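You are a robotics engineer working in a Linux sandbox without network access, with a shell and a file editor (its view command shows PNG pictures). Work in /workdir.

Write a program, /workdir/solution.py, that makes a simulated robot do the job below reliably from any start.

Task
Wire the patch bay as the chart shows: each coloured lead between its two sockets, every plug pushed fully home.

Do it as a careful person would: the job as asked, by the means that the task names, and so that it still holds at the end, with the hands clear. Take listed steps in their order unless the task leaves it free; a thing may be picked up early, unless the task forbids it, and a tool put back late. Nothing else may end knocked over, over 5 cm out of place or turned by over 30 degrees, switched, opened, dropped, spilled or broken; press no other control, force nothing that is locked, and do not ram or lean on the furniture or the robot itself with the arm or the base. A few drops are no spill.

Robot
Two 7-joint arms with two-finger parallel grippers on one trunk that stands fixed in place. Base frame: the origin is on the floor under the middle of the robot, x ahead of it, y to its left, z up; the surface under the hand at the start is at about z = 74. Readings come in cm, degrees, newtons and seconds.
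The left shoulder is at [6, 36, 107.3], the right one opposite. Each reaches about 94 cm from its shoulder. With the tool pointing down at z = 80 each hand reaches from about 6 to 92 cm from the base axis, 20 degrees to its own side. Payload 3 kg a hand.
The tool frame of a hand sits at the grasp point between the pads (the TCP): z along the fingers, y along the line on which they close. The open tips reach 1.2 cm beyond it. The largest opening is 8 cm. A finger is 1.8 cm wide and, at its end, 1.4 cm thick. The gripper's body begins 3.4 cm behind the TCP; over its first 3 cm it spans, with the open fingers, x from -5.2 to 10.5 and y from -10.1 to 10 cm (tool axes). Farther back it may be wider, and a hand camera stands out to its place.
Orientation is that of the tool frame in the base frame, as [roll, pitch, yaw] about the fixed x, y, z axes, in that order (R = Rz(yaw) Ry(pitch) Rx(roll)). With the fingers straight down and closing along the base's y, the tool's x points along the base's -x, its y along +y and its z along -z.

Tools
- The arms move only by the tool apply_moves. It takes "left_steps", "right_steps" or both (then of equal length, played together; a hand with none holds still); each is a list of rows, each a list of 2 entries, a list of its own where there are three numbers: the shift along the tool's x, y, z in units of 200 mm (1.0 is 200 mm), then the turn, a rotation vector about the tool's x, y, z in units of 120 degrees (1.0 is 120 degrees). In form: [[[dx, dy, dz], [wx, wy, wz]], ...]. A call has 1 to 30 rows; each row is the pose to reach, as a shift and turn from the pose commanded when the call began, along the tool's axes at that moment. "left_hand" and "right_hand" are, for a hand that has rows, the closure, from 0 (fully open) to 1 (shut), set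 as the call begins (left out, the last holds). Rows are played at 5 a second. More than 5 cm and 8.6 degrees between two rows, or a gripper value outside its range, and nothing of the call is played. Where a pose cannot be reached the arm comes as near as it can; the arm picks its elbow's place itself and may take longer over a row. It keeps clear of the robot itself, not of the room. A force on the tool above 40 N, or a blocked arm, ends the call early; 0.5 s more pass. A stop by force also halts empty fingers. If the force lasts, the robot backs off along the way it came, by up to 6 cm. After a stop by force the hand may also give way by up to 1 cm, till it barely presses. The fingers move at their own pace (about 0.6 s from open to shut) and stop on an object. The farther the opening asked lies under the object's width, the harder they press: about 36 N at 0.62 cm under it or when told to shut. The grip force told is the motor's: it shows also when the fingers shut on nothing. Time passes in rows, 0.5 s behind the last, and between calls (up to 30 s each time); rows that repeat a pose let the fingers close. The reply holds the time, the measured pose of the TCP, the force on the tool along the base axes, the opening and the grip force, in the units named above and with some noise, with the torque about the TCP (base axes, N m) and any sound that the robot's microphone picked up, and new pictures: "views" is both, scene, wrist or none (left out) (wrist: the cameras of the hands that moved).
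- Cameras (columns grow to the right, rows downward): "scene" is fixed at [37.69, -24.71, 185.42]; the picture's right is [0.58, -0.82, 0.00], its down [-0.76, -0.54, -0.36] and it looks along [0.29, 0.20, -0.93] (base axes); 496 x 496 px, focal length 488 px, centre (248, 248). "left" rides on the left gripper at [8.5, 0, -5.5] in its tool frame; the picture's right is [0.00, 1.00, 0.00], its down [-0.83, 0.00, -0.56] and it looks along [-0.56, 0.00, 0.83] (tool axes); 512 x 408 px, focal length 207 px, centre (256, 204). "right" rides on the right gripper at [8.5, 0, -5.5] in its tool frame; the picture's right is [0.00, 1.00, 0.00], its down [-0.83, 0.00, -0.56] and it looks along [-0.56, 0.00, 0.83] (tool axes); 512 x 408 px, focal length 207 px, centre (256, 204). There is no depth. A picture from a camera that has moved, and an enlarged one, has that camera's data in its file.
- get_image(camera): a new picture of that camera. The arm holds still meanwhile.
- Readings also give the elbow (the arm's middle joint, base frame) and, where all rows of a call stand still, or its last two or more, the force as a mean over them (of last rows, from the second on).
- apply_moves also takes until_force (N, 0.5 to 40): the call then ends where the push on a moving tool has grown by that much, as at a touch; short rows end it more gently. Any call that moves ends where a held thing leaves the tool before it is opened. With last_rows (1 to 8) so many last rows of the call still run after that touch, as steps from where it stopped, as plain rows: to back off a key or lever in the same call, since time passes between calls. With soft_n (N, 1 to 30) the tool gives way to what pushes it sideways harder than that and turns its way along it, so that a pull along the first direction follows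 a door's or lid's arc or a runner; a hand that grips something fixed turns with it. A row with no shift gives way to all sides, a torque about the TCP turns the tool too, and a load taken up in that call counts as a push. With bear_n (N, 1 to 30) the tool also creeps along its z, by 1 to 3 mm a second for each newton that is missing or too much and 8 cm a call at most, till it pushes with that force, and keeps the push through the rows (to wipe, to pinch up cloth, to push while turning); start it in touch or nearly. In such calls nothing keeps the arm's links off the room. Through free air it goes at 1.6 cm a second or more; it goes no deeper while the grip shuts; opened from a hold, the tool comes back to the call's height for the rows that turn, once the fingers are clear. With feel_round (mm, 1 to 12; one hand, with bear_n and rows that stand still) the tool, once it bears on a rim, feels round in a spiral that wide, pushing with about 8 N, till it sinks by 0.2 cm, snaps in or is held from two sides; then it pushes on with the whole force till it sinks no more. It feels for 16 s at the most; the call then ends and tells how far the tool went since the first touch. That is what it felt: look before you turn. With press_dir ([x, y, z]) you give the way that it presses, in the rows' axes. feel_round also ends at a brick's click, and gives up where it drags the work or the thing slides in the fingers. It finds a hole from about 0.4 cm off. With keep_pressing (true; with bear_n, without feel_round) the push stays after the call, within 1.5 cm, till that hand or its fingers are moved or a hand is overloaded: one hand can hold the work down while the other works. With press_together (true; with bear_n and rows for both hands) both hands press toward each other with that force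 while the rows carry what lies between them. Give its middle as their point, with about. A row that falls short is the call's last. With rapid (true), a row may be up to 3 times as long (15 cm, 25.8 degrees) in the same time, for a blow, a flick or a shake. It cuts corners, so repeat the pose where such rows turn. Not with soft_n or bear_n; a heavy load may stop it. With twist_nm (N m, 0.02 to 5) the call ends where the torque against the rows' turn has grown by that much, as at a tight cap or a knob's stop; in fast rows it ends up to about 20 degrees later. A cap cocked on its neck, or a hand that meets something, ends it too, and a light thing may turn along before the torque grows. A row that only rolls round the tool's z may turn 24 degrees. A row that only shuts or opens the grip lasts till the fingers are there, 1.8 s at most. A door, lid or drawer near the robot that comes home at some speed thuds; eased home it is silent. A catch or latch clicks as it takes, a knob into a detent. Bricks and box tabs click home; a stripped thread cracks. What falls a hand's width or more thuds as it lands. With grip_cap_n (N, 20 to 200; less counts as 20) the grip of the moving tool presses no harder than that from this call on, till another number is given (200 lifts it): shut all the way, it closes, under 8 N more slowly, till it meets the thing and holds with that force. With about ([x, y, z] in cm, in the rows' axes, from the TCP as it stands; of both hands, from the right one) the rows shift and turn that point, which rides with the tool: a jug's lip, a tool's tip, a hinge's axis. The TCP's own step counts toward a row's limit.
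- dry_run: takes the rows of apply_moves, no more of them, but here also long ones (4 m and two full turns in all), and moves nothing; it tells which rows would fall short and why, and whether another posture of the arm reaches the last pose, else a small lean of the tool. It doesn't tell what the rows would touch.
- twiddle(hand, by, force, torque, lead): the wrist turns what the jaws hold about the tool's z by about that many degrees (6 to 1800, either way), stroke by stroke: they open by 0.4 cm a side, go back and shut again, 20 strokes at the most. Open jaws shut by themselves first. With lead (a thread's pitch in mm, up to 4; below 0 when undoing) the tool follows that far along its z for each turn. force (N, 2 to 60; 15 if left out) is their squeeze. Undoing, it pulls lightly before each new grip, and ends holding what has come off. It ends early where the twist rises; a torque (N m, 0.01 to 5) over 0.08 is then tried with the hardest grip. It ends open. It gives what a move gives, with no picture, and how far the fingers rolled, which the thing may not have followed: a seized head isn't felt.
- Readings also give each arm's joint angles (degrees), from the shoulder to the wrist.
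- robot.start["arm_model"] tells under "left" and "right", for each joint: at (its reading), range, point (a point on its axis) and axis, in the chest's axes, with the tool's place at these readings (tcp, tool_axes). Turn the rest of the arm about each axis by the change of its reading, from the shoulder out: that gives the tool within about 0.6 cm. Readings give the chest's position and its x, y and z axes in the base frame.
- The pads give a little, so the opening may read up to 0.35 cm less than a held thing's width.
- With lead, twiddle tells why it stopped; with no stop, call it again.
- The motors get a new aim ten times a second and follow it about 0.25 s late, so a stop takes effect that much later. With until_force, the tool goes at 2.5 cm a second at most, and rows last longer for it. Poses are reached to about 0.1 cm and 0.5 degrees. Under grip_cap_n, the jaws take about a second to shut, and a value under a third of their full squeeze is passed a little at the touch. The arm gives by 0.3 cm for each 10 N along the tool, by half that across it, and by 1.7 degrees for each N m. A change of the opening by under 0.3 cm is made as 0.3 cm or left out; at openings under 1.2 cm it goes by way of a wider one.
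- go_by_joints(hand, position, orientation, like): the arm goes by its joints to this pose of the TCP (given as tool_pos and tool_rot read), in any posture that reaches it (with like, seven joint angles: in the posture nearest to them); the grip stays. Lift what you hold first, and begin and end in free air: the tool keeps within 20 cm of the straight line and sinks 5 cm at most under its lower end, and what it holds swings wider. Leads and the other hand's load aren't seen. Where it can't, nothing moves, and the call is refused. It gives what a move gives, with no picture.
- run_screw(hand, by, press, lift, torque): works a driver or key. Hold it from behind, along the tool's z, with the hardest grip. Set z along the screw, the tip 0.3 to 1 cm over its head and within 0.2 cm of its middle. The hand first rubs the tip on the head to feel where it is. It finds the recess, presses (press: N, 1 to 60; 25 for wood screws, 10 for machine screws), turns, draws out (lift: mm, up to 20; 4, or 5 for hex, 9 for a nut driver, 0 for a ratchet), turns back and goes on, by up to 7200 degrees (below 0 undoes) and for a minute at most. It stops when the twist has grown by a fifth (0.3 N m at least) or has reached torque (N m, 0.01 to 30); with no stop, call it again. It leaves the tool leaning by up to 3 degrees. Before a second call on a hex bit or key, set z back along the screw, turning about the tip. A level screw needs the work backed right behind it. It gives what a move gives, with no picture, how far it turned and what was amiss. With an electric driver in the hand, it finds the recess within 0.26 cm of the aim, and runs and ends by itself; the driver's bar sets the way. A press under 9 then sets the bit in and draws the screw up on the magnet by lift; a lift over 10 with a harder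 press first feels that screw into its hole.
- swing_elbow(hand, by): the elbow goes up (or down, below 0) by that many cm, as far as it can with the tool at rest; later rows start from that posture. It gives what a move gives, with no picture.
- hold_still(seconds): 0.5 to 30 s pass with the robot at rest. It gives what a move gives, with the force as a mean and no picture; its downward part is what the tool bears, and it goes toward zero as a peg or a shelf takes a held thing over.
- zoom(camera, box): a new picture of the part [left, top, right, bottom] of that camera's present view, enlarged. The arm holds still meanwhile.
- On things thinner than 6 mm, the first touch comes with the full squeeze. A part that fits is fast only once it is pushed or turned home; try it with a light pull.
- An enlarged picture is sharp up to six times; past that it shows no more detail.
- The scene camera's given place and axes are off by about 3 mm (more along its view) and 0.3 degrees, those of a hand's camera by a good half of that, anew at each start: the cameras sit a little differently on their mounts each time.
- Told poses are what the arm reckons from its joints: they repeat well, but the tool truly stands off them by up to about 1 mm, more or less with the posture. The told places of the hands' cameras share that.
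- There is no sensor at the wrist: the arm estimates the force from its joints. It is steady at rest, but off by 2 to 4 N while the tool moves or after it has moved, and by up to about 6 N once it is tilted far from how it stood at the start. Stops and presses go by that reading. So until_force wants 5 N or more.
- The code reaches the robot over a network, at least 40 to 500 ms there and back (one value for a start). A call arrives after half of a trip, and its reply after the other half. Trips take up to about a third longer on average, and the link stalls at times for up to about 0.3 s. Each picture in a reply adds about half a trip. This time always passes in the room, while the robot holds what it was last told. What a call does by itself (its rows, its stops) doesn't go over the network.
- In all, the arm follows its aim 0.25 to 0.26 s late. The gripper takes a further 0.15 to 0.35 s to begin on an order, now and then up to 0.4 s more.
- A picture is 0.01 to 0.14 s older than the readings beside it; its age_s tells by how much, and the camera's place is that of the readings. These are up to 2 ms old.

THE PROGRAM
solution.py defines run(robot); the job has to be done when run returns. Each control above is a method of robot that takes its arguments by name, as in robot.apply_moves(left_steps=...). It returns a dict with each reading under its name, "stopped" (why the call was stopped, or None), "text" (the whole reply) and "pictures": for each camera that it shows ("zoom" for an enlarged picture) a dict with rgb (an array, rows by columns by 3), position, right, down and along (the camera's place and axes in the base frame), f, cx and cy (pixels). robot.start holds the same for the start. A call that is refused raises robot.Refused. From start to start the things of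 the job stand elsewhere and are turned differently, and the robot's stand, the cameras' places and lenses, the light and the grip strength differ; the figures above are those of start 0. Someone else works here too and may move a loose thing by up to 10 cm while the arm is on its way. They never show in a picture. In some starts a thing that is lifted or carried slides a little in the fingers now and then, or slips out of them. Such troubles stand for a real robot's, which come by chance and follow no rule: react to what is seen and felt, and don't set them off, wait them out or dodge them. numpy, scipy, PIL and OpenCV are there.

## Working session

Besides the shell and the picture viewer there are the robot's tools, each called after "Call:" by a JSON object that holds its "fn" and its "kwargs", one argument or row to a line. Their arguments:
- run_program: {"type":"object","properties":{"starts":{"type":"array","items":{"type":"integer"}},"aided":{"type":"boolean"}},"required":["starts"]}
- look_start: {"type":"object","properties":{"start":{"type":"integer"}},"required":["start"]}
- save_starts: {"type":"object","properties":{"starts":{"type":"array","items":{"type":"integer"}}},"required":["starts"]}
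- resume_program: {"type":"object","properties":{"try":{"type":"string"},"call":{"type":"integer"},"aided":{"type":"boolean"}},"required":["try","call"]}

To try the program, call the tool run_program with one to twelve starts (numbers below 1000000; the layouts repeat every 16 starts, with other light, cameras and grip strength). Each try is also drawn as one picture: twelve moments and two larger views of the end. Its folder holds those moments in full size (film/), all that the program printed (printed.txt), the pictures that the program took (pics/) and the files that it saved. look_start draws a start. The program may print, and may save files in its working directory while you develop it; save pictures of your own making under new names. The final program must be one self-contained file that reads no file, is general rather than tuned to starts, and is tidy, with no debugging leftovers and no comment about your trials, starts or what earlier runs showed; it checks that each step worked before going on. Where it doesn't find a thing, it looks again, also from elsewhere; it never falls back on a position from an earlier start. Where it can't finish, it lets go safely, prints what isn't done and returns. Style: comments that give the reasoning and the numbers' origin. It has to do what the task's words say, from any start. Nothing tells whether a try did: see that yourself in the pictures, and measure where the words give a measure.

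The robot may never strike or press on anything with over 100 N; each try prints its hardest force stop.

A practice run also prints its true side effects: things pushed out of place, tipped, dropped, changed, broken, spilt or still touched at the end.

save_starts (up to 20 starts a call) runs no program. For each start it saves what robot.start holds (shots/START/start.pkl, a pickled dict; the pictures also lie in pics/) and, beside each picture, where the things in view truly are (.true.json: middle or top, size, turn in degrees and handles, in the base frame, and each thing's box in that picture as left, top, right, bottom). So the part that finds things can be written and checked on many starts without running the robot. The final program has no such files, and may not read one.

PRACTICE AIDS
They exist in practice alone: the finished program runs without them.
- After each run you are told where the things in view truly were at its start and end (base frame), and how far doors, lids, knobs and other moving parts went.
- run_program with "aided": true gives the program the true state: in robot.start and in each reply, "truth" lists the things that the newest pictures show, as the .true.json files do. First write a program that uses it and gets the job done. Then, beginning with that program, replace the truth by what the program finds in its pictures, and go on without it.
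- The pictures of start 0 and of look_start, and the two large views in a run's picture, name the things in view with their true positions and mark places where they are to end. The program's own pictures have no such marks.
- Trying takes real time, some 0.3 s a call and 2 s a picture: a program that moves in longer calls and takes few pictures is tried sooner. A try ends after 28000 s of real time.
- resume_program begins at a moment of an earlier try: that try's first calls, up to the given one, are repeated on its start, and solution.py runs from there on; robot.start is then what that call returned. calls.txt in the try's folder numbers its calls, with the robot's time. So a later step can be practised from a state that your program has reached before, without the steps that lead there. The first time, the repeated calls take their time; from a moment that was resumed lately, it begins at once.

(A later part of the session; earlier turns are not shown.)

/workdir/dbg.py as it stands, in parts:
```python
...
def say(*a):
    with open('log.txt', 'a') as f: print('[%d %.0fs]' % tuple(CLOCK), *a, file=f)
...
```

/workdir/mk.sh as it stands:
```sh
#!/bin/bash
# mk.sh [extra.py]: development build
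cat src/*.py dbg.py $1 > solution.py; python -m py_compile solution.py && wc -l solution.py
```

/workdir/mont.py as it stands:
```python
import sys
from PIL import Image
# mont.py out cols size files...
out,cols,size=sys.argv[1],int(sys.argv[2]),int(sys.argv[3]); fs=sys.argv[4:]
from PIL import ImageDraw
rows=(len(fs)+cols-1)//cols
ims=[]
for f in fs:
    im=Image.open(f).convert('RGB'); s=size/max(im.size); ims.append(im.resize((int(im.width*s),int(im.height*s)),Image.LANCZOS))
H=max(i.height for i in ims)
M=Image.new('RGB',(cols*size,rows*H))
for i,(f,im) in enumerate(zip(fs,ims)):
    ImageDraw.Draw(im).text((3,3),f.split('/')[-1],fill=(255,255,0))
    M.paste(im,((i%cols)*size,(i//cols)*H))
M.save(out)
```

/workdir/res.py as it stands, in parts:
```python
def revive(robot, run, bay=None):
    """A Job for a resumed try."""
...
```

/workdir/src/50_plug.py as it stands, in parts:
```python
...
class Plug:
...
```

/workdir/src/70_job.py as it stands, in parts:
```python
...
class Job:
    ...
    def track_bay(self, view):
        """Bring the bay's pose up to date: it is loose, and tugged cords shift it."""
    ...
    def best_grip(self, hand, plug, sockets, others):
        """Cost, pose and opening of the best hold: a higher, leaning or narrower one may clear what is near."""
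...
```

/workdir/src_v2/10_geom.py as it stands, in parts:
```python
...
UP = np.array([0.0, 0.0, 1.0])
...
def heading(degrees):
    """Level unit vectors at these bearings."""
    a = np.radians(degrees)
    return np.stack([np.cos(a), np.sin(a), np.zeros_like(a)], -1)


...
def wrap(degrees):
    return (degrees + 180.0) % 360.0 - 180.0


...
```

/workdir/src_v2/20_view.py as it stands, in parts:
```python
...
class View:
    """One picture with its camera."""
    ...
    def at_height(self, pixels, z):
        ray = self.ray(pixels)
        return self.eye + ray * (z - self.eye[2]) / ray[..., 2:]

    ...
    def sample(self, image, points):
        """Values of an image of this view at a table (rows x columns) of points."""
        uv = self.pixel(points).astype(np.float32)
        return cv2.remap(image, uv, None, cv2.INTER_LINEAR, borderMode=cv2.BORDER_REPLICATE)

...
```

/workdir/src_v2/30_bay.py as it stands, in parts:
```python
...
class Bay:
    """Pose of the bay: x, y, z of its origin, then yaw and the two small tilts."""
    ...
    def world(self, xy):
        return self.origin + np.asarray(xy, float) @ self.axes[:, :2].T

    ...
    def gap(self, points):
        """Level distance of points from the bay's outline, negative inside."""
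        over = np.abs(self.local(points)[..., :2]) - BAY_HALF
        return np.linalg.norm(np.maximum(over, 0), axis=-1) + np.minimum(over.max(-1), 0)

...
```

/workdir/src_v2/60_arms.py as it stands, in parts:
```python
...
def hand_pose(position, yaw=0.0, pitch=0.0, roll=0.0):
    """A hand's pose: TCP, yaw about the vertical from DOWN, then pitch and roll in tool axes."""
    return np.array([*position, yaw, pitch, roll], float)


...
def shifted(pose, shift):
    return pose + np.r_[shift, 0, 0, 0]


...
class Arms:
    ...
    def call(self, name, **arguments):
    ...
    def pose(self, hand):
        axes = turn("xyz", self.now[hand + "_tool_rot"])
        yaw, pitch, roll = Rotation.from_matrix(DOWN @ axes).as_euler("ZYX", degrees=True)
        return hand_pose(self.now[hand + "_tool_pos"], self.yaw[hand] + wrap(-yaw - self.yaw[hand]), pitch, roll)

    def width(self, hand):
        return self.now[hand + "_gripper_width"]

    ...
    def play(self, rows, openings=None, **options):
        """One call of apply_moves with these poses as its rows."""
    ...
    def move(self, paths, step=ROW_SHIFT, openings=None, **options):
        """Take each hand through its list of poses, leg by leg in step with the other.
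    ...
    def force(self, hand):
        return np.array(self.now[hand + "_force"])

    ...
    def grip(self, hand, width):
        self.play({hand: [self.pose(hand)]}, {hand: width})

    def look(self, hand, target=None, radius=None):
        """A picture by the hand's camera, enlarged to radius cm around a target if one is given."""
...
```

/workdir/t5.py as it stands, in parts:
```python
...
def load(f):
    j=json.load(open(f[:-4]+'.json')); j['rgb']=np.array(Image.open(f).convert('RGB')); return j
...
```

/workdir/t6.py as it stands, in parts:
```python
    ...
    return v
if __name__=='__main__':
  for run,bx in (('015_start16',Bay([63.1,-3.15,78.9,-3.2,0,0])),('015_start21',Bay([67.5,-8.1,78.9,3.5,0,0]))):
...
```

View /workdir/v/a.png

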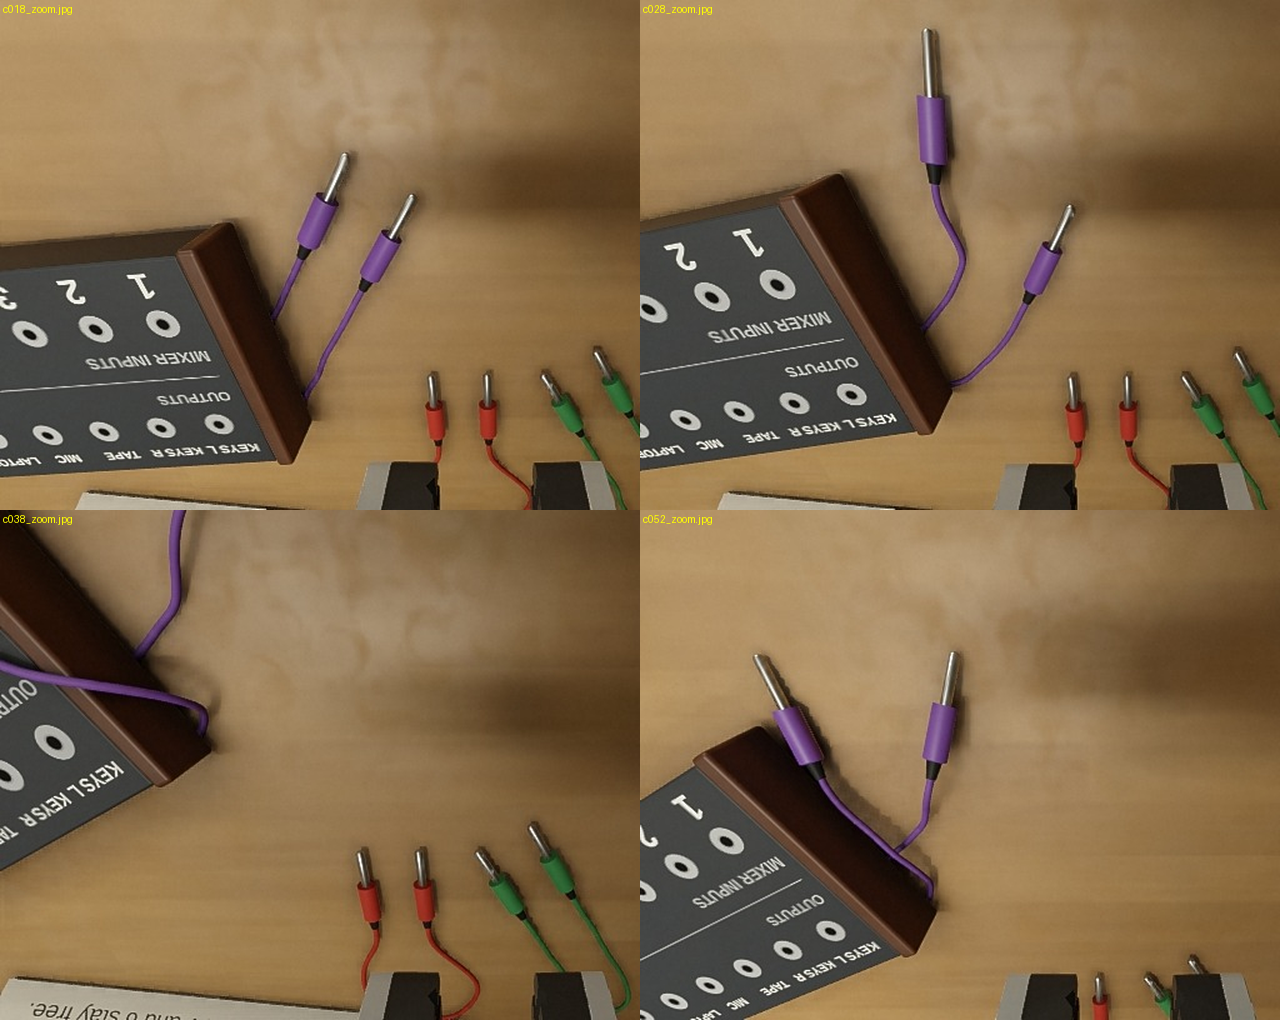

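```bash
cd /workdir && cat > e25.py <<'EOF'

def state(job, tag):
    r = job.arms.call('get_image', camera='scene')
    t = r.get('truth', [])
    if isinstance(t, dict): t = t.get('scene', t)
    say(tag, job.arms.pose('left'), job.arms.force('left'), job.arms.force('right'), round(job.arms.width('left'), 2), str(t)[:0])
    job.track_bay(job.arms.look('right'))

def run(robot):
    job = revive(robot, '024_start49'); arms = job.arms
    say(job.bay.pose, arms.pose('left'))
    press = hand_pose(job.bay.world([0, 0]) + 1.6 * UP, 90 + job.bay.yaw)
    arms.move({'right': [at_height(press, 98), shifted(press, 3 * UP), press]}, step=3, openings={'right': 0})
    r = arms.play({'right': [arms.pose('right')] * 6}, bear_n=25, keep_pressing=True)
    say(r['stopped'], arms.pose('right'), arms.force('right'))
    start = arms.pose('left'); axis = heading(147.67)
    for k in range(1, 13):
        goal = shifted(start, 0.5 * UP + 2.0 * k * axis)
        goal[1] += 0
        here = arms.pose('left')
        r = arms.play({'left': [0.67 * here + 0.33 * goal, 0.33 * here + 0.67 * goal, goal, goal, goal, goal]})
        say(k, r['stopped'], arms.pose('left'), arms.force('left'), arms.force('right'), arms.width('left'))
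        if r['stopped']: break
        if k % 4 == 0: arms.look('left'); job.track_bay(arms.look('right'))
    arms.look('left'); job.track_bay(arms.look('right'))
EOF
cat res.py e25.py > x.py; ./mk.sh x.py
```

```text
1547 solution.py
```

Call:
{"fn": "resume_program", "kwargs": {
  "try": "024_start49",
  "call": 23
}}

```text
start 49: the program ran to its end; ended at 63 s after 13 calls; force stops 1, the hardest at 40 N; side effects: none; picture: runs/025_start49/film.png
truly, at the start (base frame, cm): red patch lead middle [81.1, 26.4, 74.3]; red plug middle [70.5, 27.5, 74.7], turned -82.0 degrees; red plug middle [70.6, 23.3, 74.7], turned -76.0 degrees; blue patch lead middle [57.9, -35.1, 74.3]; blue plug middle [46.7, -31.4, 74.7], turned -76.0 degrees; blue plug middle [47.5, -35.5, 74.7], turned 95.0 degrees; yellow patch lead middle [56.2, -24.1, 74.3]; yellow plug middle [46.3, -17.9, 74.7], turned 45.0 degrees; yellow plug middle [44.7, -21.8, 74.7], turned 48.0 degrees; green patch lead middle [79.0, 40.9, 74.3]; green plug middle [67.9, 37.0, 74.7], turned 98.0 degrees; green plug middle [70.1, 33.4, 74.7], turned -48.0 degrees; orange patch lead middle [75.1, -28.1, 74.3]; orange plug middle [63.7, -30.9, 74.7], turned 89.0 degrees; orange plug middle [65.5, -34.7, 74.7], turned 63.0 degrees; purple patch lead middle [65.3, 13.2, 74.3]
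truly, at the end (base frame, cm): red patch lead middle [81.1, 26.4, 74.3]; red plug middle [70.5, 27.5, 74.7], turned -82.0 degrees; red plug middle [70.6, 23.3, 74.7], turned -76.0 degrees; blue patch lead middle [57.9, -35.1, 74.3]; blue plug middle [46.7, -31.4, 74.7], turned -76.0 degrees; blue plug middle [47.5, -35.5, 74.7], turned 95.0 degrees; yellow patch lead middle [56.2, -24.1, 74.3]; yellow plug middle [44.7, -21.8, 74.7], turned 48.0 degrees; green patch lead middle [79.0, 40.9, 74.3]; green plug middle [67.9, 37.0, 74.7], turned 98.0 degrees; green plug middle [70.1, 33.4, 74.7], turned -48.0 degrees; orange plug middle [65.5, -34.7, 74.7], turned 63.0 degrees; purple patch lead middle [57.3, 16.8, 74.3]; purple plug middle [53.5, 28.0, 74.7], turned -117.0 degrees; purple plug middle [45.7, 22.1, 74.7], turned 43.0 degrees; patch bay middle [60.1, -2.4, 76.6], turned -66.0 degrees
```

```bash
cd /workdir && cat runs/025_start49/log.txt | cut -c1-250; cat runs/025_start49/trace.txt | cut -c1-330; ls runs/025_start49/; python mont.py v/a.png 2 640 runs/025_start49/c0*.jpg
```

```text
[0 0s] [64.96 -3.48 78.95  4.91  0.22  0.28] [ 52.89  18.67  75.37 -32.2   -0.1    0.1 ]
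[2 46s] stopped in row 3 (right hand): the force on the tool passed its limit at 40 N (the readings are from after the stop); the commanded pose is now the measured one [64.88 -3.41 80.1  95.    0.    0.1 ] [-1.3 -0.2  1.7]
[3 48s] 1 None [ 51.47  19.54  75.94 -32.3   -0.4    0.1 ] [ 6.6 -3.4 -0.1] [-1.1 -0.2  1.7] 0.5
[4 50s] 2 None [ 49.47  20.79  75.91 -32.4   -0.3    0.1 ] [ 6.9 -3.2 -0.5] [-0.4 -0.5  1.5] 0.5
[5 52s] 3 None [ 47.87  21.9   75.85 -32.1    0.     0.1 ] [ 6.7 -3.7 -0.7] [-0.5 -0.3  1.3] 0.5
[6 54s] 4 None [ 46.08  22.9   75.89 -32.2    0.     0.1 ] [ 6.6 -5.8 -1.4] [-0.4 -0.2  1.1] 0.5
[8 54s] bay [61.32 -2.54 78.82 19.21  0.09  0.17] 21
[9 60s] 5 None [ 44.47  23.97  75.91 -32.2    0.     0.1 ] [ 6.5 -5.1  0.3] [-0.1 -0.3  1.1] 0.5
[10 61s] 6 None [ 42.74  25.09  75.87 -32.2    0.     0.1 ] [ 6.5 -6.8 -0.5] [-0.2 -0.1  1.2] 0.5
[11 62s] 7 stopped in row 3 (left hand): the held thing left the tool; the commanded pose is now the measured one [ 41.15  26.24  75.76 -32.1   -0.1    0.1 ] [0.3 0.4 0. ] [-0.5  0.3  0.7] 0.0
[13 62s] bay [60.06 -2.4  78.83 24.13  0.09  0.15] 18
[1 45.2s] apply | r [64.8, -3.4, 80.5, 94.9, 0.1, 0.2] w0.00 F[0, 1, 1] J[12, 44, 19, 97, -20, 42, -54] right joints allow a turn about the tool's z of: [210.0, -170.0]
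[2 46.5s] apply | r [64.9, -3.4, 80.1, 95.0, 0.0, 0.1] w0.32 F[-1, 0, 2] J[12, 45, 19, 97, -20, 42, -54] right joints allow a turn about the tool's z of: [210.0, -170.0] / stops so far: 1, the hardest at 40 N / stopped in row 3 (right hand): the force on the tool passed its limit at 40 N (the readings ar
[3 48.3s] apply | l [51.5, 19.5, 75.9, -32.3, -0.4, 0.1] w0.50 F[7, -3, 0] J[0, 29, 15, 137, -26, 16, 6] left joints allow a turn about the tool's z of: [240.0, -180.0] / stops so far: 1, the hardest at 40 N
[4 50.2s] apply | l [49.5, 20.8, 75.9, -32.4, -0.3, 0.1] w0.50 F[7, -3, 0] J[0, 27, 14, 141, -27, 14, 6] left joints allow a turn about the tool's z of: [240.0, -180.0] / stops so far: 1, the hardest at 40 N
[5 52.1s] apply | l [47.9, 21.9, 75.8, -32.1, 0.0, 0.1] w0.50 F[7, -4, -1] J[0, 25, 14, 144, -27, 12, 7] left joints allow a turn about the tool's z of: [240.0, -180.0] / stops so far: 1, the hardest at 40 N
[6 54.0s] apply | l [46.1, 22.9, 75.9, -32.2, 0.0, 0.1] w0.50 F[7, -6, -1] J[0, 24, 12, 148, -28, 10, 7] left joints allow a turn about the tool's z of: [240.0, -180.0] / stops so far: 1, the hardest at 40 N
[7 54.0s] get_i 
[8 54.0s] get_i 
[9 59.5s] apply | l [44.5, 24.0, 75.9, -32.2, 0.0, 0.1] w0.50 F[6, -5, 0] J[0, 22, 11, 151, -29, 8, 7] left joints allow a turn about the tool's z of: [240.0, -180.0] / stops so far: 1, the hardest at 40 N
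[10 61.4s] apply | l [42.7, 25.1, 75.9, -32.2, 0.0, 0.1] w0.50 F[6, -7, 0] J[0, 21, 9, 154, -31, 6, 7] left joints allow a turn about the tool's z of: [250.0, -180.0] / stops so far: 1, the hardest at 40 N
[11 62.4s] apply | l [41.2, 26.2, 75.8, -32.1, -0.1, 0.1] w0.00 F[0, 0, 0] J[1, 20, 6, 157, -33, 4, 8] left joints allow a turn about the tool's z of: [250.0, -180.0] / stops so far: 1, the hardest at 40 N / stopped in row 3 (left hand): the held thing left the tool; the commanded pose is now the measu
[12 62.4s] get_i 
[13 62.4s] get_i 
c007.pkl
c007_left.jpg
c008.pkl
c008_right.jpg
c012.pkl
c012_left.jpg
c013.pkl
c013_right.jpg
calls.txt
film
film.png
log.txt
pics
printed.txt
solution.py
trace.txt
```

View /workdir/v/a.png

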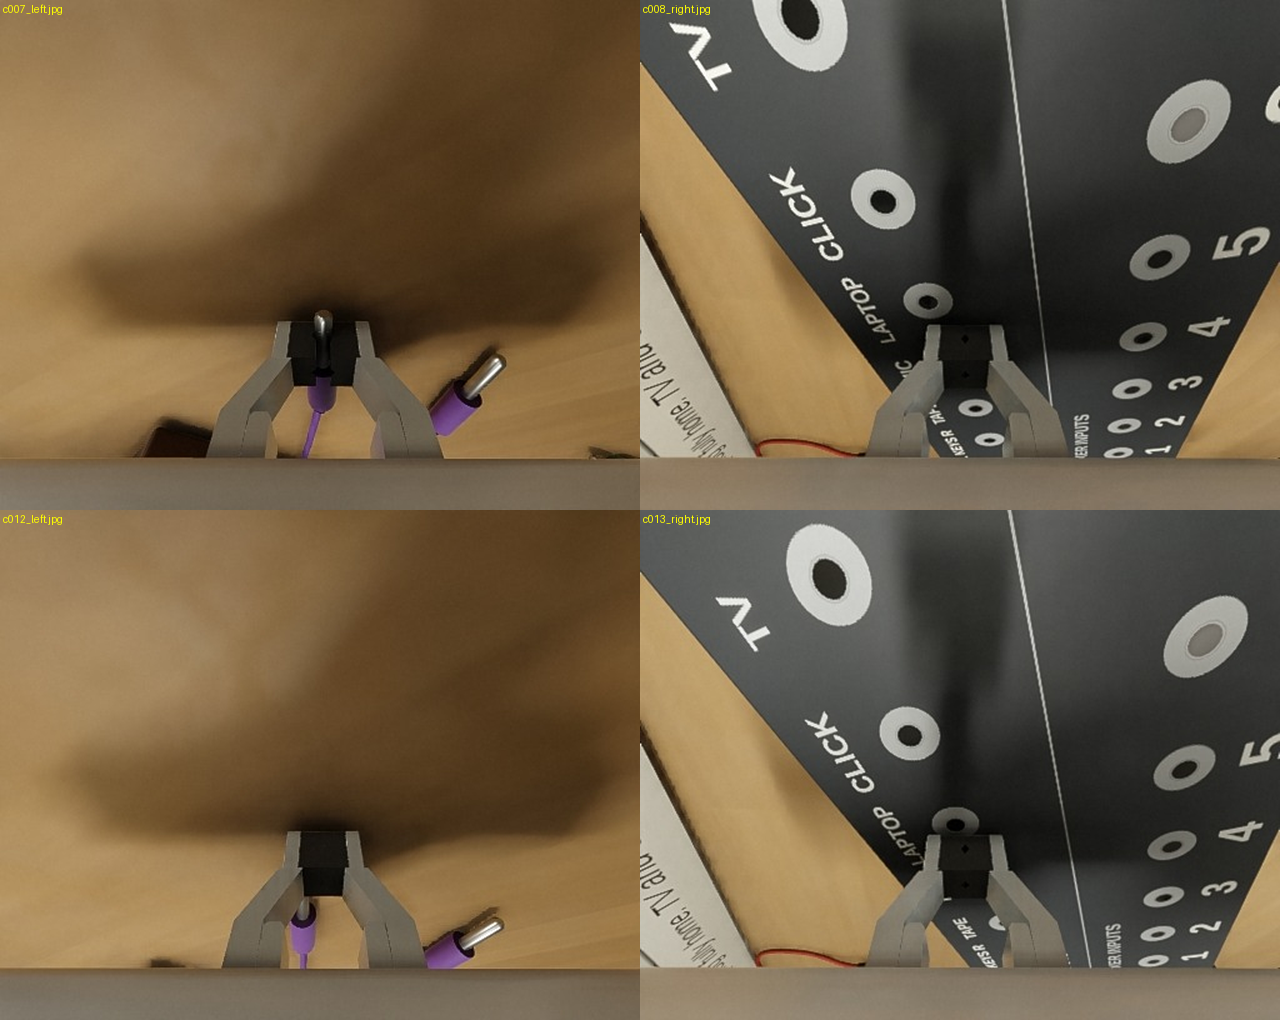

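```bash
cd /workdir && cat > e25.py <<'EOF'

def run(robot):
    job = revive(robot, '024_start49'); arms = job.arms
    say(job.bay.pose, arms.pose('left'), arms.now['left_grasp_force'])
    press = hand_pose(job.bay.world([0, 0]) + 1.6 * UP, 90 + job.bay.yaw)
    arms.move({'right': [at_height(press, 98), shifted(press, 3 * UP), press]}, step=3, openings={'right': 0})
    arms.move({'right': [shifted(press, -0.9 * UP)]}, step=0.2, until_force=10)
    say(arms.pose('right'), arms.force('right'))
    r = arms.play({'right': [arms.pose('right')] * 6}, bear_n=25, keep_pressing=True)
    say(r['stopped'], arms.pose('right'), arms.force('right'))
    start = arms.pose('left'); axis = heading(147.67)
    for k in range(1, 13):
        goal = shifted(start, 0.5 * UP + 2.0 * k * axis)
        here = arms.pose('left')
        r = arms.play({'left': [0.5 * here + 0.5 * goal, goal]})
        say(k, r['stopped'], arms.pose('left'), arms.force('left'), arms.force('right'), arms.width('left'))
        if r['stopped']: break
        if k % 4 == 0: arms.look('left'); arms.look('right')
    arms.look('left'); job.track_bay(arms.look('right'))
EOF
cat res.py e25.py > x.py; ./mk.sh x.py; grep -h grasp_force runs/0*/printed.txt | head -3; head -30 runs/024_start49/calls.txt | cut -c1-200 | tail -8
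```

```text
1541 solution.py
left_grasp_force: 0.1
right_grasp_force: 0.0
left_grasp_force: 0.1
23 38.6 s apply_moves
24 41.3 s apply_moves
25 42.4 s apply_moves
26 44.4 s go_by_joints
27 46.5 s apply_moves
28 46.6 s zoom
29 50.1 s apply_moves
30 50.3 s zoom
```

Call:
{"fn": "resume_program", "kwargs": {
  "try": "024_start49",
  "call": 23
}}

```text
start 49: the program ran to its end; ended at 57 s after 14 calls; force stops 1, the hardest at 40 N; side effects: patch bay is still touched; picture: runs/026_start49/film.png
truly, at the start (base frame, cm): red patch lead middle [81.1, 26.4, 74.3]; red plug middle [70.5, 27.5, 74.7], turned -82.0 degrees; red plug middle [70.6, 23.3, 74.7], turned -76.0 degrees; blue patch lead middle [57.9, -35.1, 74.3]; blue plug middle [46.7, -31.4, 74.7], turned -76.0 degrees; blue plug middle [47.5, -35.5, 74.7], turned 95.0 degrees; yellow patch lead middle [56.2, -24.1, 74.3]; yellow plug middle [46.3, -17.9, 74.7], turned 45.0 degrees; yellow plug middle [44.7, -21.8, 74.7], turned 48.0 degrees; green patch lead middle [79.0, 40.9, 74.3]; green plug middle [67.9, 37.0, 74.7], turned 98.0 degrees; green plug middle [70.1, 33.4, 74.7], turned -48.0 degrees; orange patch lead middle [75.1, -28.1, 74.3]; orange plug middle [63.7, -30.9, 74.7], turned 89.0 degrees; orange plug middle [65.5, -34.7, 74.7], turned 63.0 degrees; purple patch lead middle [65.3, 13.2, 74.3]
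truly, at the end (base frame, cm): red patch lead middle [81.1, 26.4, 74.3]; red plug middle [70.5, 27.5, 74.7], turned -82.0 degrees; red plug middle [70.6, 23.3, 74.7], turned -76.0 degrees; blue patch lead middle [57.9, -35.1, 74.3]; blue plug middle [46.7, -31.4, 74.7], turned -76.0 degrees; blue plug middle [47.5, -35.5, 74.7], turned 95.0 degrees; yellow patch lead middle [56.2, -24.1, 74.3]; yellow plug middle [44.7, -21.8, 74.7], turned 48.0 degrees; green patch lead middle [79.0, 40.9, 74.3]; green plug middle [67.9, 37.0, 74.7], turned 98.0 degrees; green plug middle [70.1, 33.4, 74.7], turned -48.0 degrees; orange plug middle [65.5, -34.7, 74.7], turned 63.0 degrees; purple patch lead middle [56.7, 17.1, 74.3]; purple plug middle [53.5, 28.6, 74.7], turned -130.0 degrees; purple plug middle [45.3, 22.7, 74.7], turned 48.0 degrees; patch bay middle [59.8, -2.4, 76.6], turned -65.0 degrees
```

```bash
cd /workdir && cat runs/026_start49/log.txt | cut -c1-250; python mont.py v/a.png 3 430 runs/026_start49/c0*.jpg
```

```text
[0 0s] [64.96 -3.48 78.95  4.91  0.22  0.28] [ 52.89  18.67  75.37 -32.2   -0.1    0.1 ] 27.6
[2 47s] [64.9  -3.45 80.12 95.   -0.1   0.1 ] [-1.5  0.1  2.8]
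[3 48s] stopped in row 4 (right hand): the force on the tool passed its limit at 40 N (the readings are from after the stop); the commanded pose is now the measured one [65.05 -3.4  80.12 95.   -0.2   0.2 ] [0.3 1.2 2.4]
[4 50s] 1 None [ 51.46  19.47  75.94 -32.3   -0.4    0.1 ] [ 8.2 -3.5 -1. ] [-0.7  1.4  2.8] 0.5
[5 51s] 2 None [ 49.45  20.82  75.91 -32.4   -0.4    0.1 ] [ 6.8 -5.6 -0.4] [-1.1  1.   2.5] 0.5
[6 52s] 3 None [ 47.9   21.92  75.9  -32.1   -0.1    0.1 ] [ 6.5 -5.   0.3] [-0.7  1.7  1.8] 0.5
[7 53s] 4 None [ 46.09  22.81  75.92 -32.3    0.1    0.1 ] [ 6.  -4.4  0.7] [-1.3  1.2  2.4] 0.5
[10 54s] 5 None [ 44.45  24.    75.81 -32.4    0.2    0.1 ] [ 7.5 -5.  -0.7] [-1.2  1.9  1.8] 0.5
[11 56s] 6 None [ 42.77  25.04  75.92 -32.3   -0.3    0.1 ] [ 7.3 -6.7 -0.6] [-1.1  1.4  1.3] 0.5
[12 57s] 7 stopped in row 2 (left hand): the held thing left the tool; the commanded pose is now the measured one [ 40.79  26.42  75.8  -31.9    0.1    0.1 ] [1.  0.8 0.7] [0.1 1.1 2.3] 0.0
[14 57s] bay [59.81 -2.37 78.84 25.29  0.08  0.15] 19
```

```bash
cd /workdir && python - <<'EOF'
s=open('e25.py').read()
s=s.replace("""    r = arms.play({'right': [arms.pose('right')] * 6}, bear_n=25, keep_pressing=True)
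""","""    p = arms.pose('right')
    r = arms.play({'right': [shifted(p, -d * UP) for d in (0.15, 0.3, 0.45, 0.6, 0.7, 0.7, 0.7)]})
""")
open('e25.py','w').write(s)
EOF
cat res.py e25.py > x.py; ./mk.sh x.py
```

```text
1542 solution.py
```

Call:
{"fn": "resume_program", "kwargs": {
  "try": "024_start49",
  "call": 23
}}

```text
start 49: the program ran to its end; ended at 57 s after 14 calls; force stops 1, the hardest at 40 N; side effects: none; picture: runs/027_start49/film.png
truly, at the start (base frame, cm): red patch lead middle [81.1, 26.4, 74.3]; red plug middle [70.5, 27.5, 74.7], turned -82.0 degrees; red plug middle [70.6, 23.3, 74.7], turned -76.0 degrees; blue patch lead middle [57.9, -35.1, 74.3]; blue plug middle [46.7, -31.4, 74.7], turned -76.0 degrees; blue plug middle [47.5, -35.5, 74.7], turned 95.0 degrees; yellow patch lead middle [56.2, -24.1, 74.3]; yellow plug middle [46.3, -17.9, 74.7], turned 45.0 degrees; yellow plug middle [44.7, -21.8, 74.7], turned 48.0 degrees; green patch lead middle [79.0, 40.9, 74.3]; green plug middle [67.9, 37.0, 74.7], turned 98.0 degrees; green plug middle [70.1, 33.4, 74.7], turned -48.0 degrees; orange patch lead middle [75.1, -28.1, 74.3]; orange plug middle [63.7, -30.9, 74.7], turned 89.0 degrees; orange plug middle [65.5, -34.7, 74.7], turned 63.0 degrees; purple patch lead middle [65.3, 13.2, 74.3]
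truly, at the end (base frame, cm): red patch lead middle [81.1, 26.4, 74.3]; red plug middle [70.5, 27.5, 74.7], turned -82.0 degrees; red plug middle [70.6, 23.3, 74.7], turned -76.0 degrees; blue patch lead middle [57.9, -35.1, 74.3]; blue plug middle [46.7, -31.4, 74.7], turned -76.0 degrees; blue plug middle [47.5, -35.5, 74.7], turned 95.0 degrees; yellow patch lead middle [56.2, -24.1, 74.3]; yellow plug middle [44.7, -21.8, 74.7], turned 48.0 degrees; green patch lead middle [79.0, 40.9, 74.3]; green plug middle [67.9, 37.0, 74.7], turned 98.0 degrees; green plug middle [70.1, 33.4, 74.7], turned -48.0 degrees; orange plug middle [65.5, -34.7, 74.7], turned 63.0 degrees; purple patch lead middle [56.1, 17.2, 74.3]; purple plug middle [53.6, 29.1, 74.7], turned -143.0 degrees; purple plug middle [44.6, 22.8, 74.7], turned 50.0 degrees; patch bay middle [59.4, -2.4, 76.6], turned -63.0 degrees
```

```bash
cd /workdir && cat runs/027_start49/log.txt | cut -c1-250; python mont.py v/a.png 3 430 runs/027_start49/c0*.jpg
```

```text
[0 0s] [64.96 -3.48 78.95  4.91  0.22  0.28] [ 52.89  18.67  75.37 -32.2   -0.1    0.1 ] 27.6
[2 47s] [64.92 -3.44 80.08 94.7  -0.1   0.  ] [-3.4 -2.5  9.6]
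[3 48s] stopped in row 2 (right hand): the force on the tool passed its limit at 40 N (the readings are from after the stop); the commanded pose is now the measured one [64.92 -3.46 80.1  94.7  -0.1   0.  ] [0.4 0.1 1.1]
[4 49s] 1 None [ 51.46  19.55  75.9  -32.3   -0.4    0.1 ] [ 7.2 -3.4 -0.4] [0.3 0.1 0.7] 0.5
[5 50s] 2 None [ 49.51  20.72  75.95 -32.5    0.     0.1 ] [ 5.  -4.4 -0.5] [ 0.2 -0.3  0.7] 0.5
[6 51s] 3 None [ 47.79  21.92  75.86 -32.1    0.2    0.1 ] [ 7.4 -2.8 -0.7] [ 0.7 -0.5  0.3] 0.5
[7 52s] 4 None [ 46.11  22.91  75.83 -31.9   -0.1    0.1 ] [ 6.3 -5.  -0.6] [ 0.9 -0.5  0.5] 0.5
[10 54s] 5 None [ 44.43  23.92  75.9  -32.4   -0.2    0.1 ] [ 6.7 -4.9 -0.2] [0.8 0.2 1. ] 0.5
[11 55s] 6 None [ 42.78  25.08  75.94 -32.5    0.     0.1 ] [ 8.4 -5.7 -1.4] [0.3 0.  1. ] 0.5
[12 56s] 7 stopped in row 2 (left hand): the held thing left the tool; the commanded pose is now the measured one [ 40.74  26.38  75.81 -32.     0.4    0.1 ] [-0.7  2.1  0.4] [-0.2  0.   0.5] 0.0
[14 56s] bay [59.42 -2.37 78.85 26.65  0.08  0.13] 19
```

```bash
cd /workdir && cat > e26.py <<'EOF'

def run(robot):
    global PIN_GRIP, PICK_OPENING
    job = revive(robot, '024_start49'); arms = job.arms
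    plug = Plug(np.array([55.38, 17.07, 74.7, 147.67, 0]), 0.7)
    PIN_GRIP, PICK_OPENING = 0.3, 2.6
    cost, pose, opening = job.best_grip('left', plug, [], [])
    say(cost, pose, opening)
    arms.grip('left', 2.6)
    arms.move({'left': [shifted(arms.pose('left'), 2.5 * UP), shifted(pose, 2.5 * UP)]}, step=1.0)
    arms.move({'left': [pose]}, step=0.5, until_force=10)
    arms.grip('left', 0)
    say(arms.pose('left'), arms.width('left'), arms.now['left_grasp_force'])
    watch = hand_pose([45, -8, 92], -60 + 90, -35)
    watch = hand_pose([44, -4, 90], 50, -40)
    arms.move({'right': [at_height(watch, 98), watch]})
    start = arms.pose('left')
    entry = np.array([62.19, 12.8, 74.2])
    over = hand_pose([*(entry[:2] + 3.5 * heading(147.67)[:2]), 81], start[3])
    arms.move({'left': [shifted(start, 2.0 * UP), over]}, step=1.0)
    for k in range(1, 13):
        goal = shifted(over, 2.0 * k * UP)
        here = arms.pose('left')
        r = arms.play({'left': [0.5 * here + 0.5 * goal, goal]})
        say(k, r['stopped'], arms.pose('left'), arms.force('left'), arms.width('left'), 'thud' in r['text'])
        if r['stopped'] or np.linalg.norm(arms.force('left')) > 25: break
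        if k % 2 == 0: arms.look('right', np.array([60, 12, 81.]), 14)
    job.track_bay(arms.look('right'))
EOF
cat res.py e26.py > x.py; ./mk.sh x.py
```

```text
1550 solution.py
```

Call:
{"fn": "resume_program", "kwargs": {
  "try": "024_start49",
  "call": 23
}}

```text
start 49: the program ran to its end; ended at 69 s after 25 calls; force stops 0; side effects: purple lead b is still touched; picture: runs/028_start49/film.png
truly, at the start (base frame, cm): red patch lead middle [81.1, 26.4, 74.3]; red plug middle [70.5, 27.5, 74.7], turned -82.0 degrees; red plug middle [70.6, 23.3, 74.7], turned -76.0 degrees; blue patch lead middle [57.9, -35.1, 74.3]; blue plug middle [46.7, -31.4, 74.7], turned -76.0 degrees; blue plug middle [47.5, -35.5, 74.7], turned 95.0 degrees; yellow patch lead middle [56.2, -24.1, 74.3]; yellow plug middle [46.3, -17.9, 74.7], turned 45.0 degrees; yellow plug middle [44.7, -21.8, 74.7], turned 48.0 degrees; green patch lead middle [79.0, 40.9, 74.3]; green plug middle [67.9, 37.0, 74.7], turned 98.0 degrees; green plug middle [70.1, 33.4, 74.7], turned -48.0 degrees; orange patch lead middle [75.1, -28.1, 74.3]; orange plug middle [63.7, -30.9, 74.7], turned 89.0 degrees; orange plug middle [65.5, -34.7, 74.7], turned 63.0 degrees; purple patch lead middle [65.3, 13.2, 74.3]
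truly, at the end (base frame, cm): red patch lead middle [81.2, 26.3, 74.3]; red plug middle [70.5, 27.5, 74.7], turned -78.0 degrees; red plug middle [70.8, 23.4, 74.7], turned 52.0 degrees; blue patch lead middle [57.9, -35.1, 74.3]; blue plug middle [46.7, -31.4, 74.7], turned -76.0 degrees; blue plug middle [47.5, -35.5, 74.7], turned 95.0 degrees; yellow patch lead middle [56.2, -24.1, 74.3]; yellow plug middle [46.3, -17.9, 74.7], turned 45.0 degrees; yellow plug middle [44.7, -21.8, 74.7], turned 48.0 degrees; green patch lead middle [79.0, 40.9, 74.3]; green plug middle [67.9, 37.0, 74.7], turned 98.0 degrees; green plug middle [70.1, 33.4, 74.7], turned -48.0 degrees; orange patch lead middle [75.1, -28.1, 74.3]; orange plug middle [63.7, -30.9, 74.7], turned 89.0 degrees; orange plug middle [65.5, -34.7, 74.7], turned 63.0 degrees; purple patch lead middle [58.7, 14.9, 86.3]
```

```bash
cd /workdir && cat runs/028_start49/log.txt | cut -c1-250; python mont.py v/a.png 3 430 runs/028_start49/c0*.jpg
```

```text
[0 0s] 0.0 [ 55.13  17.23  75.32 -32.33   0.     0.  ] 2.6
[4 48s] [ 55.15  17.24  75.28 -32.2   -0.1    0.1 ] 1.3 27.8
[7 54s] 1 None [ 59.27  14.67  82.73 -32.2    0.3    0.1 ] [ 1.8  0.7 -7.6] 1.33 False
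[8 56s] 2 None [ 59.19  14.66  85.02 -32.6   -0.2   -0.4 ] [ 1.1  0.9 -7.5] 1.3 False
[10 57s] 3 None [ 59.28  14.67  87.28 -32.1    0.     0.2 ] [  2.2  -1.1 -10.1] 1.3 False
[11 58s] 4 None [ 59.21  14.66  88.99 -32.    -0.1   -0.2 ] [ 0.1  0.3 -8.9] 1.33 False
[13 60s] 5 None [ 59.23  14.7   90.94 -32.1   -0.1   -0.1 ] [  0.9   0.  -10.7] 1.33 False
[14 61s] 6 None [ 59.15  14.7   92.95 -32.6   -0.1    0.2 ] [  0.5   0.3 -13.3] 1.33 False
[16 62s] 7 None [ 59.38  14.65  95.26 -32.     0.1   -0.1 ] [ 0.3  2.4 -3.7] 1.33 False
[17 63s] 8 None [ 59.19  14.66  96.89 -32.     0.3   -0.1 ] [ 1.7  0.1 -8.4] 1.33 False
[19 64s] 9 None [ 59.24  14.68  99.04 -32.5   -0.1    0.2 ] [ 0.5  1.6 -6.8] 1.33 False
[20 66s] 10 None [ 59.15  14.7  100.93 -32.     0.1    0.1 ] [-0.4 -0.3 -8.2] 1.33 False
[22 67s] 11 None [ 59.3   14.64 103.08 -32.1   -0.3   -0.3 ] [-0.1  1.8 -6.1] 1.33 False
[23 68s] 12 None [ 59.19  14.67 105.17 -32.6   -0.1    0.1 ] [-0.8  1.2  0.2] 1.33 False
[25 68s] bay [61.95 -2.87 78.86 16.53  0.09 -0.04] 27
```

View /workdir/v/a.png

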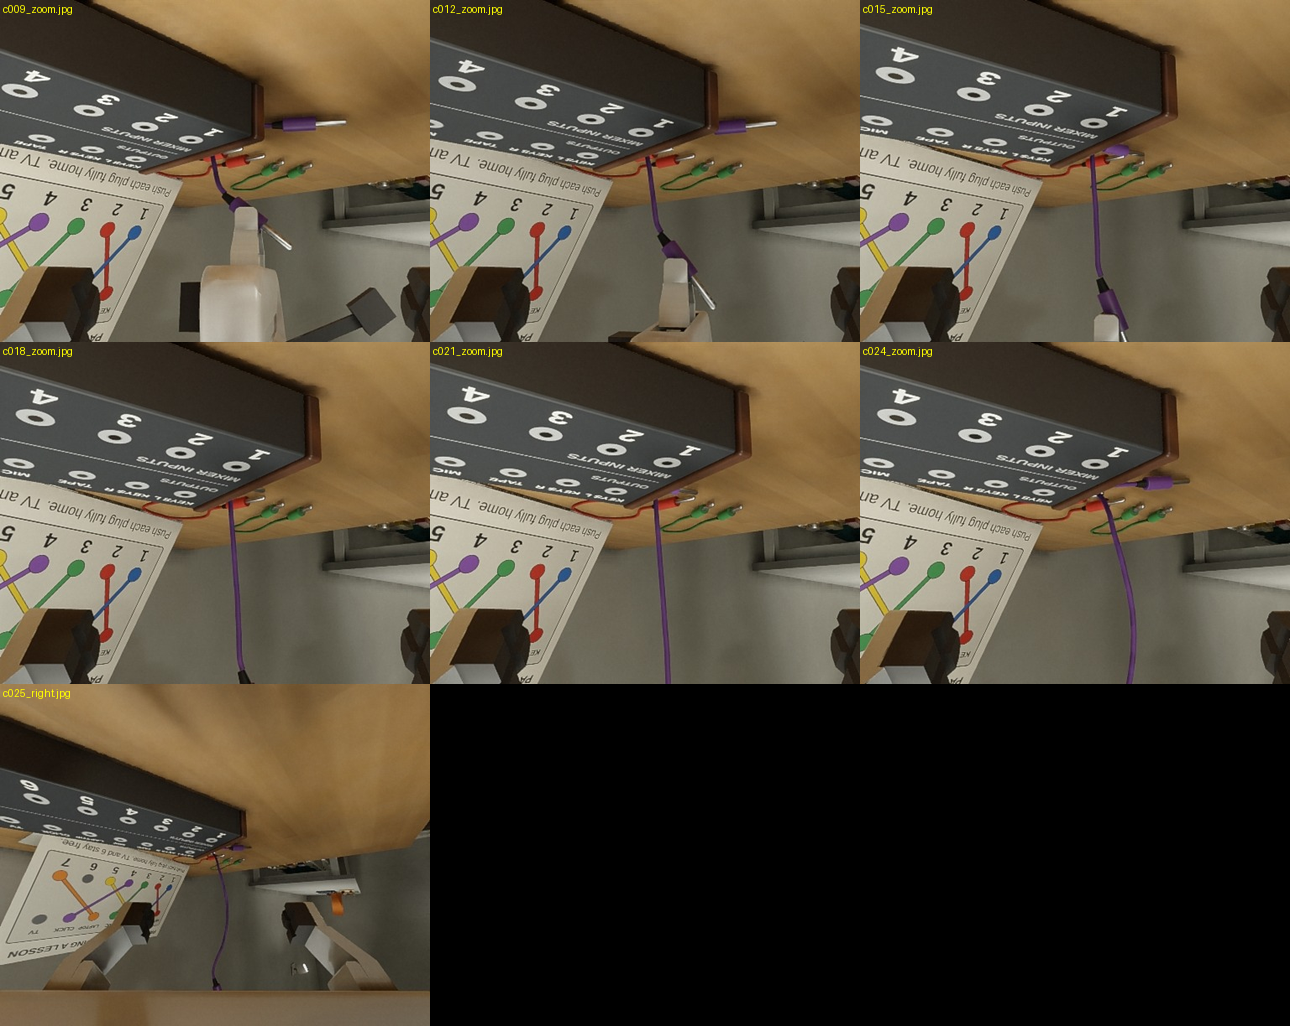

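```bash
cd /workdir && ls shots shots/1 shots/1/pics; python - <<'EOF'
import json,glob,numpy as np
j=json.load(open(glob.glob('shots/1/pics/*scene.true.json')[0]))
print(str(j)[:1500])
EOF
```

```text
shots:
0
1
10
11
12
13
14
15
2
3
4
5
6
7
8
9

shots/1:
pics
start.pkl

shots/1/pics:
000_left.json
000_left.png
000_left.true.json
000_right.json
000_right.png
000_right.true.json
000_scene.json
000_scene.png
000_scene.true.json
{'time_s': 0.0, 'things': [{'name': 'red patch lead', 'centre': [81.1, 26.4, 74.3], 'corners': [[84.3, 22.1, 74.2], [85.9, 29.6, 74.2], [74.0, 27.6, 74.7], [74.1, 23.4, 74.7]], 'top_z': 74.7, 'box': [69, 328, 148, 378]}, {'name': 'red plug', 'centre': [70.5, 27.5, 74.7], 'size': [1.4, 1.4, 7.3], 'yaw': -82.0, 'tilt': 90, 'foot_top_z': [74.0, 75.4], 'box': [144, 354, 188, 363]}, {'name': 'red plug', 'centre': [70.6, 23.3, 74.7], 'size': [1.4, 1.4, 7.3], 'yaw': -76.0, 'tilt': 90, 'foot_top_z': [74.0, 75.4], 'box': [148, 334, 191, 343]}, {'name': 'blue patch lead', 'centre': [57.9, -35.1, 74.3], 'corners': [[62.7, -39.4, 74.2], [64.1, -36.7, 74.2], [50.1, -30.8, 74.7], [50.9, -34.9, 74.7]], 'top_z': 74.7, 'box': [234, 159, 288, 178]}, {'name': 'blue plug', 'centre': [46.7, -31.4, 74.7], 'size': [1.4, 1.4, 7.3], 'yaw': -76.0, 'tilt': 90, 'foot_top_z': [74.0, 75.4], 'box': [288, 173, 317, 179]}, {'name': 'blue plug', 'centre': [47.5, -35.5, 74.7], 'size': [1.4, 1.4, 7.3], 'yaw': 95.0, 'tilt': 90, 'foot_top_z': [74.0, 75.4], 'box': [285, 165, 313, 171]}, {'name': 'yellow patch lead', 'centre': [56.2, -24.1, 74.3], 'corners': [[62.1, -27.6, 74.2], [63.1, -25.2, 74.2], [49.5, -19.2, 74.7], [47.9, -23.1, 74.7]], 'top_z': 74.7, 'box': [238, 182, 297, 204]}, {'name': 'yellow plug', 'centre': [46.3, -17.9, 74.7], 'size': [1.4, 1.4, 7.3], 'yaw': 45.0, 'tilt':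 90, 'foot_top_z': [74.0, 75.4], 'box': [290, 201, 321, 212]}, {'name': 'yellow plug', 'centre': [44.7, -21.8, 74.7], 'size': [1.4, 
```

```bash
cd /workdir && cat > t10.py <<'EOF'
exec(open('t6.py').read().split("if __name__")[0])
import json
tiles=[]
for n in range(16):
    j=json.load(open(f'shots/{n}/pics/000_scene.true.json'))
    T=j['things']
    b=[t for t in T if t['name']=='patch bay'][0]
    bay=Bay([b['centre'][0],b['centre'][1],78.9,b['yaw']+90,0,0])
    out=[]
    for t in T:
        if 'patch lead' in t['name']:
            c=np.array(t['corners']); g=bay.gap(c)
            if g.min()<1.0: out.append((t['name'].split()[0], g.round(1).tolist()))
    print(n, b['centre'], round(wrap(b['yaw']+90),1), b.get('tilt'), len([t for t in T if 'patch lead' in t['name']]), out)
    st=pickle.load(open(f'shots/{n}/start.pkl','rb'))
    v=View(st['pictures']['scene']); rgb=st['pictures']['scene']['rgb']
    xs=np.arange(95,35,-0.25); ys=np.arange(50,-50,-0.25)
    P=np.stack(np.meshgrid(xs,ys,[74.3],indexing='ij'),-1).reshape(len(xs),len(ys),3)
    im=v.sample(rgb,P).copy()
    cv2.putText(im,str(n),(5,20),0,0.7,(255,255,0),2); tiles.append(im)
Image.fromarray(np.vstack([np.hstack(tiles[i:i+4]) for i in range(0,16,4)])).save('v/a.png')
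EOF
python t10.py
```

```text
Traceback (most recent call last):
  File "/workdir/t10.py", line 7, in <module>
    b=[t for t in T if t['name']=='patch bay'][0]
      ~~~~~~~~~~~~~~~~~~~~~~~~~~~~~~~~~~~~~~~~^^^
IndexError: list index out of range
```

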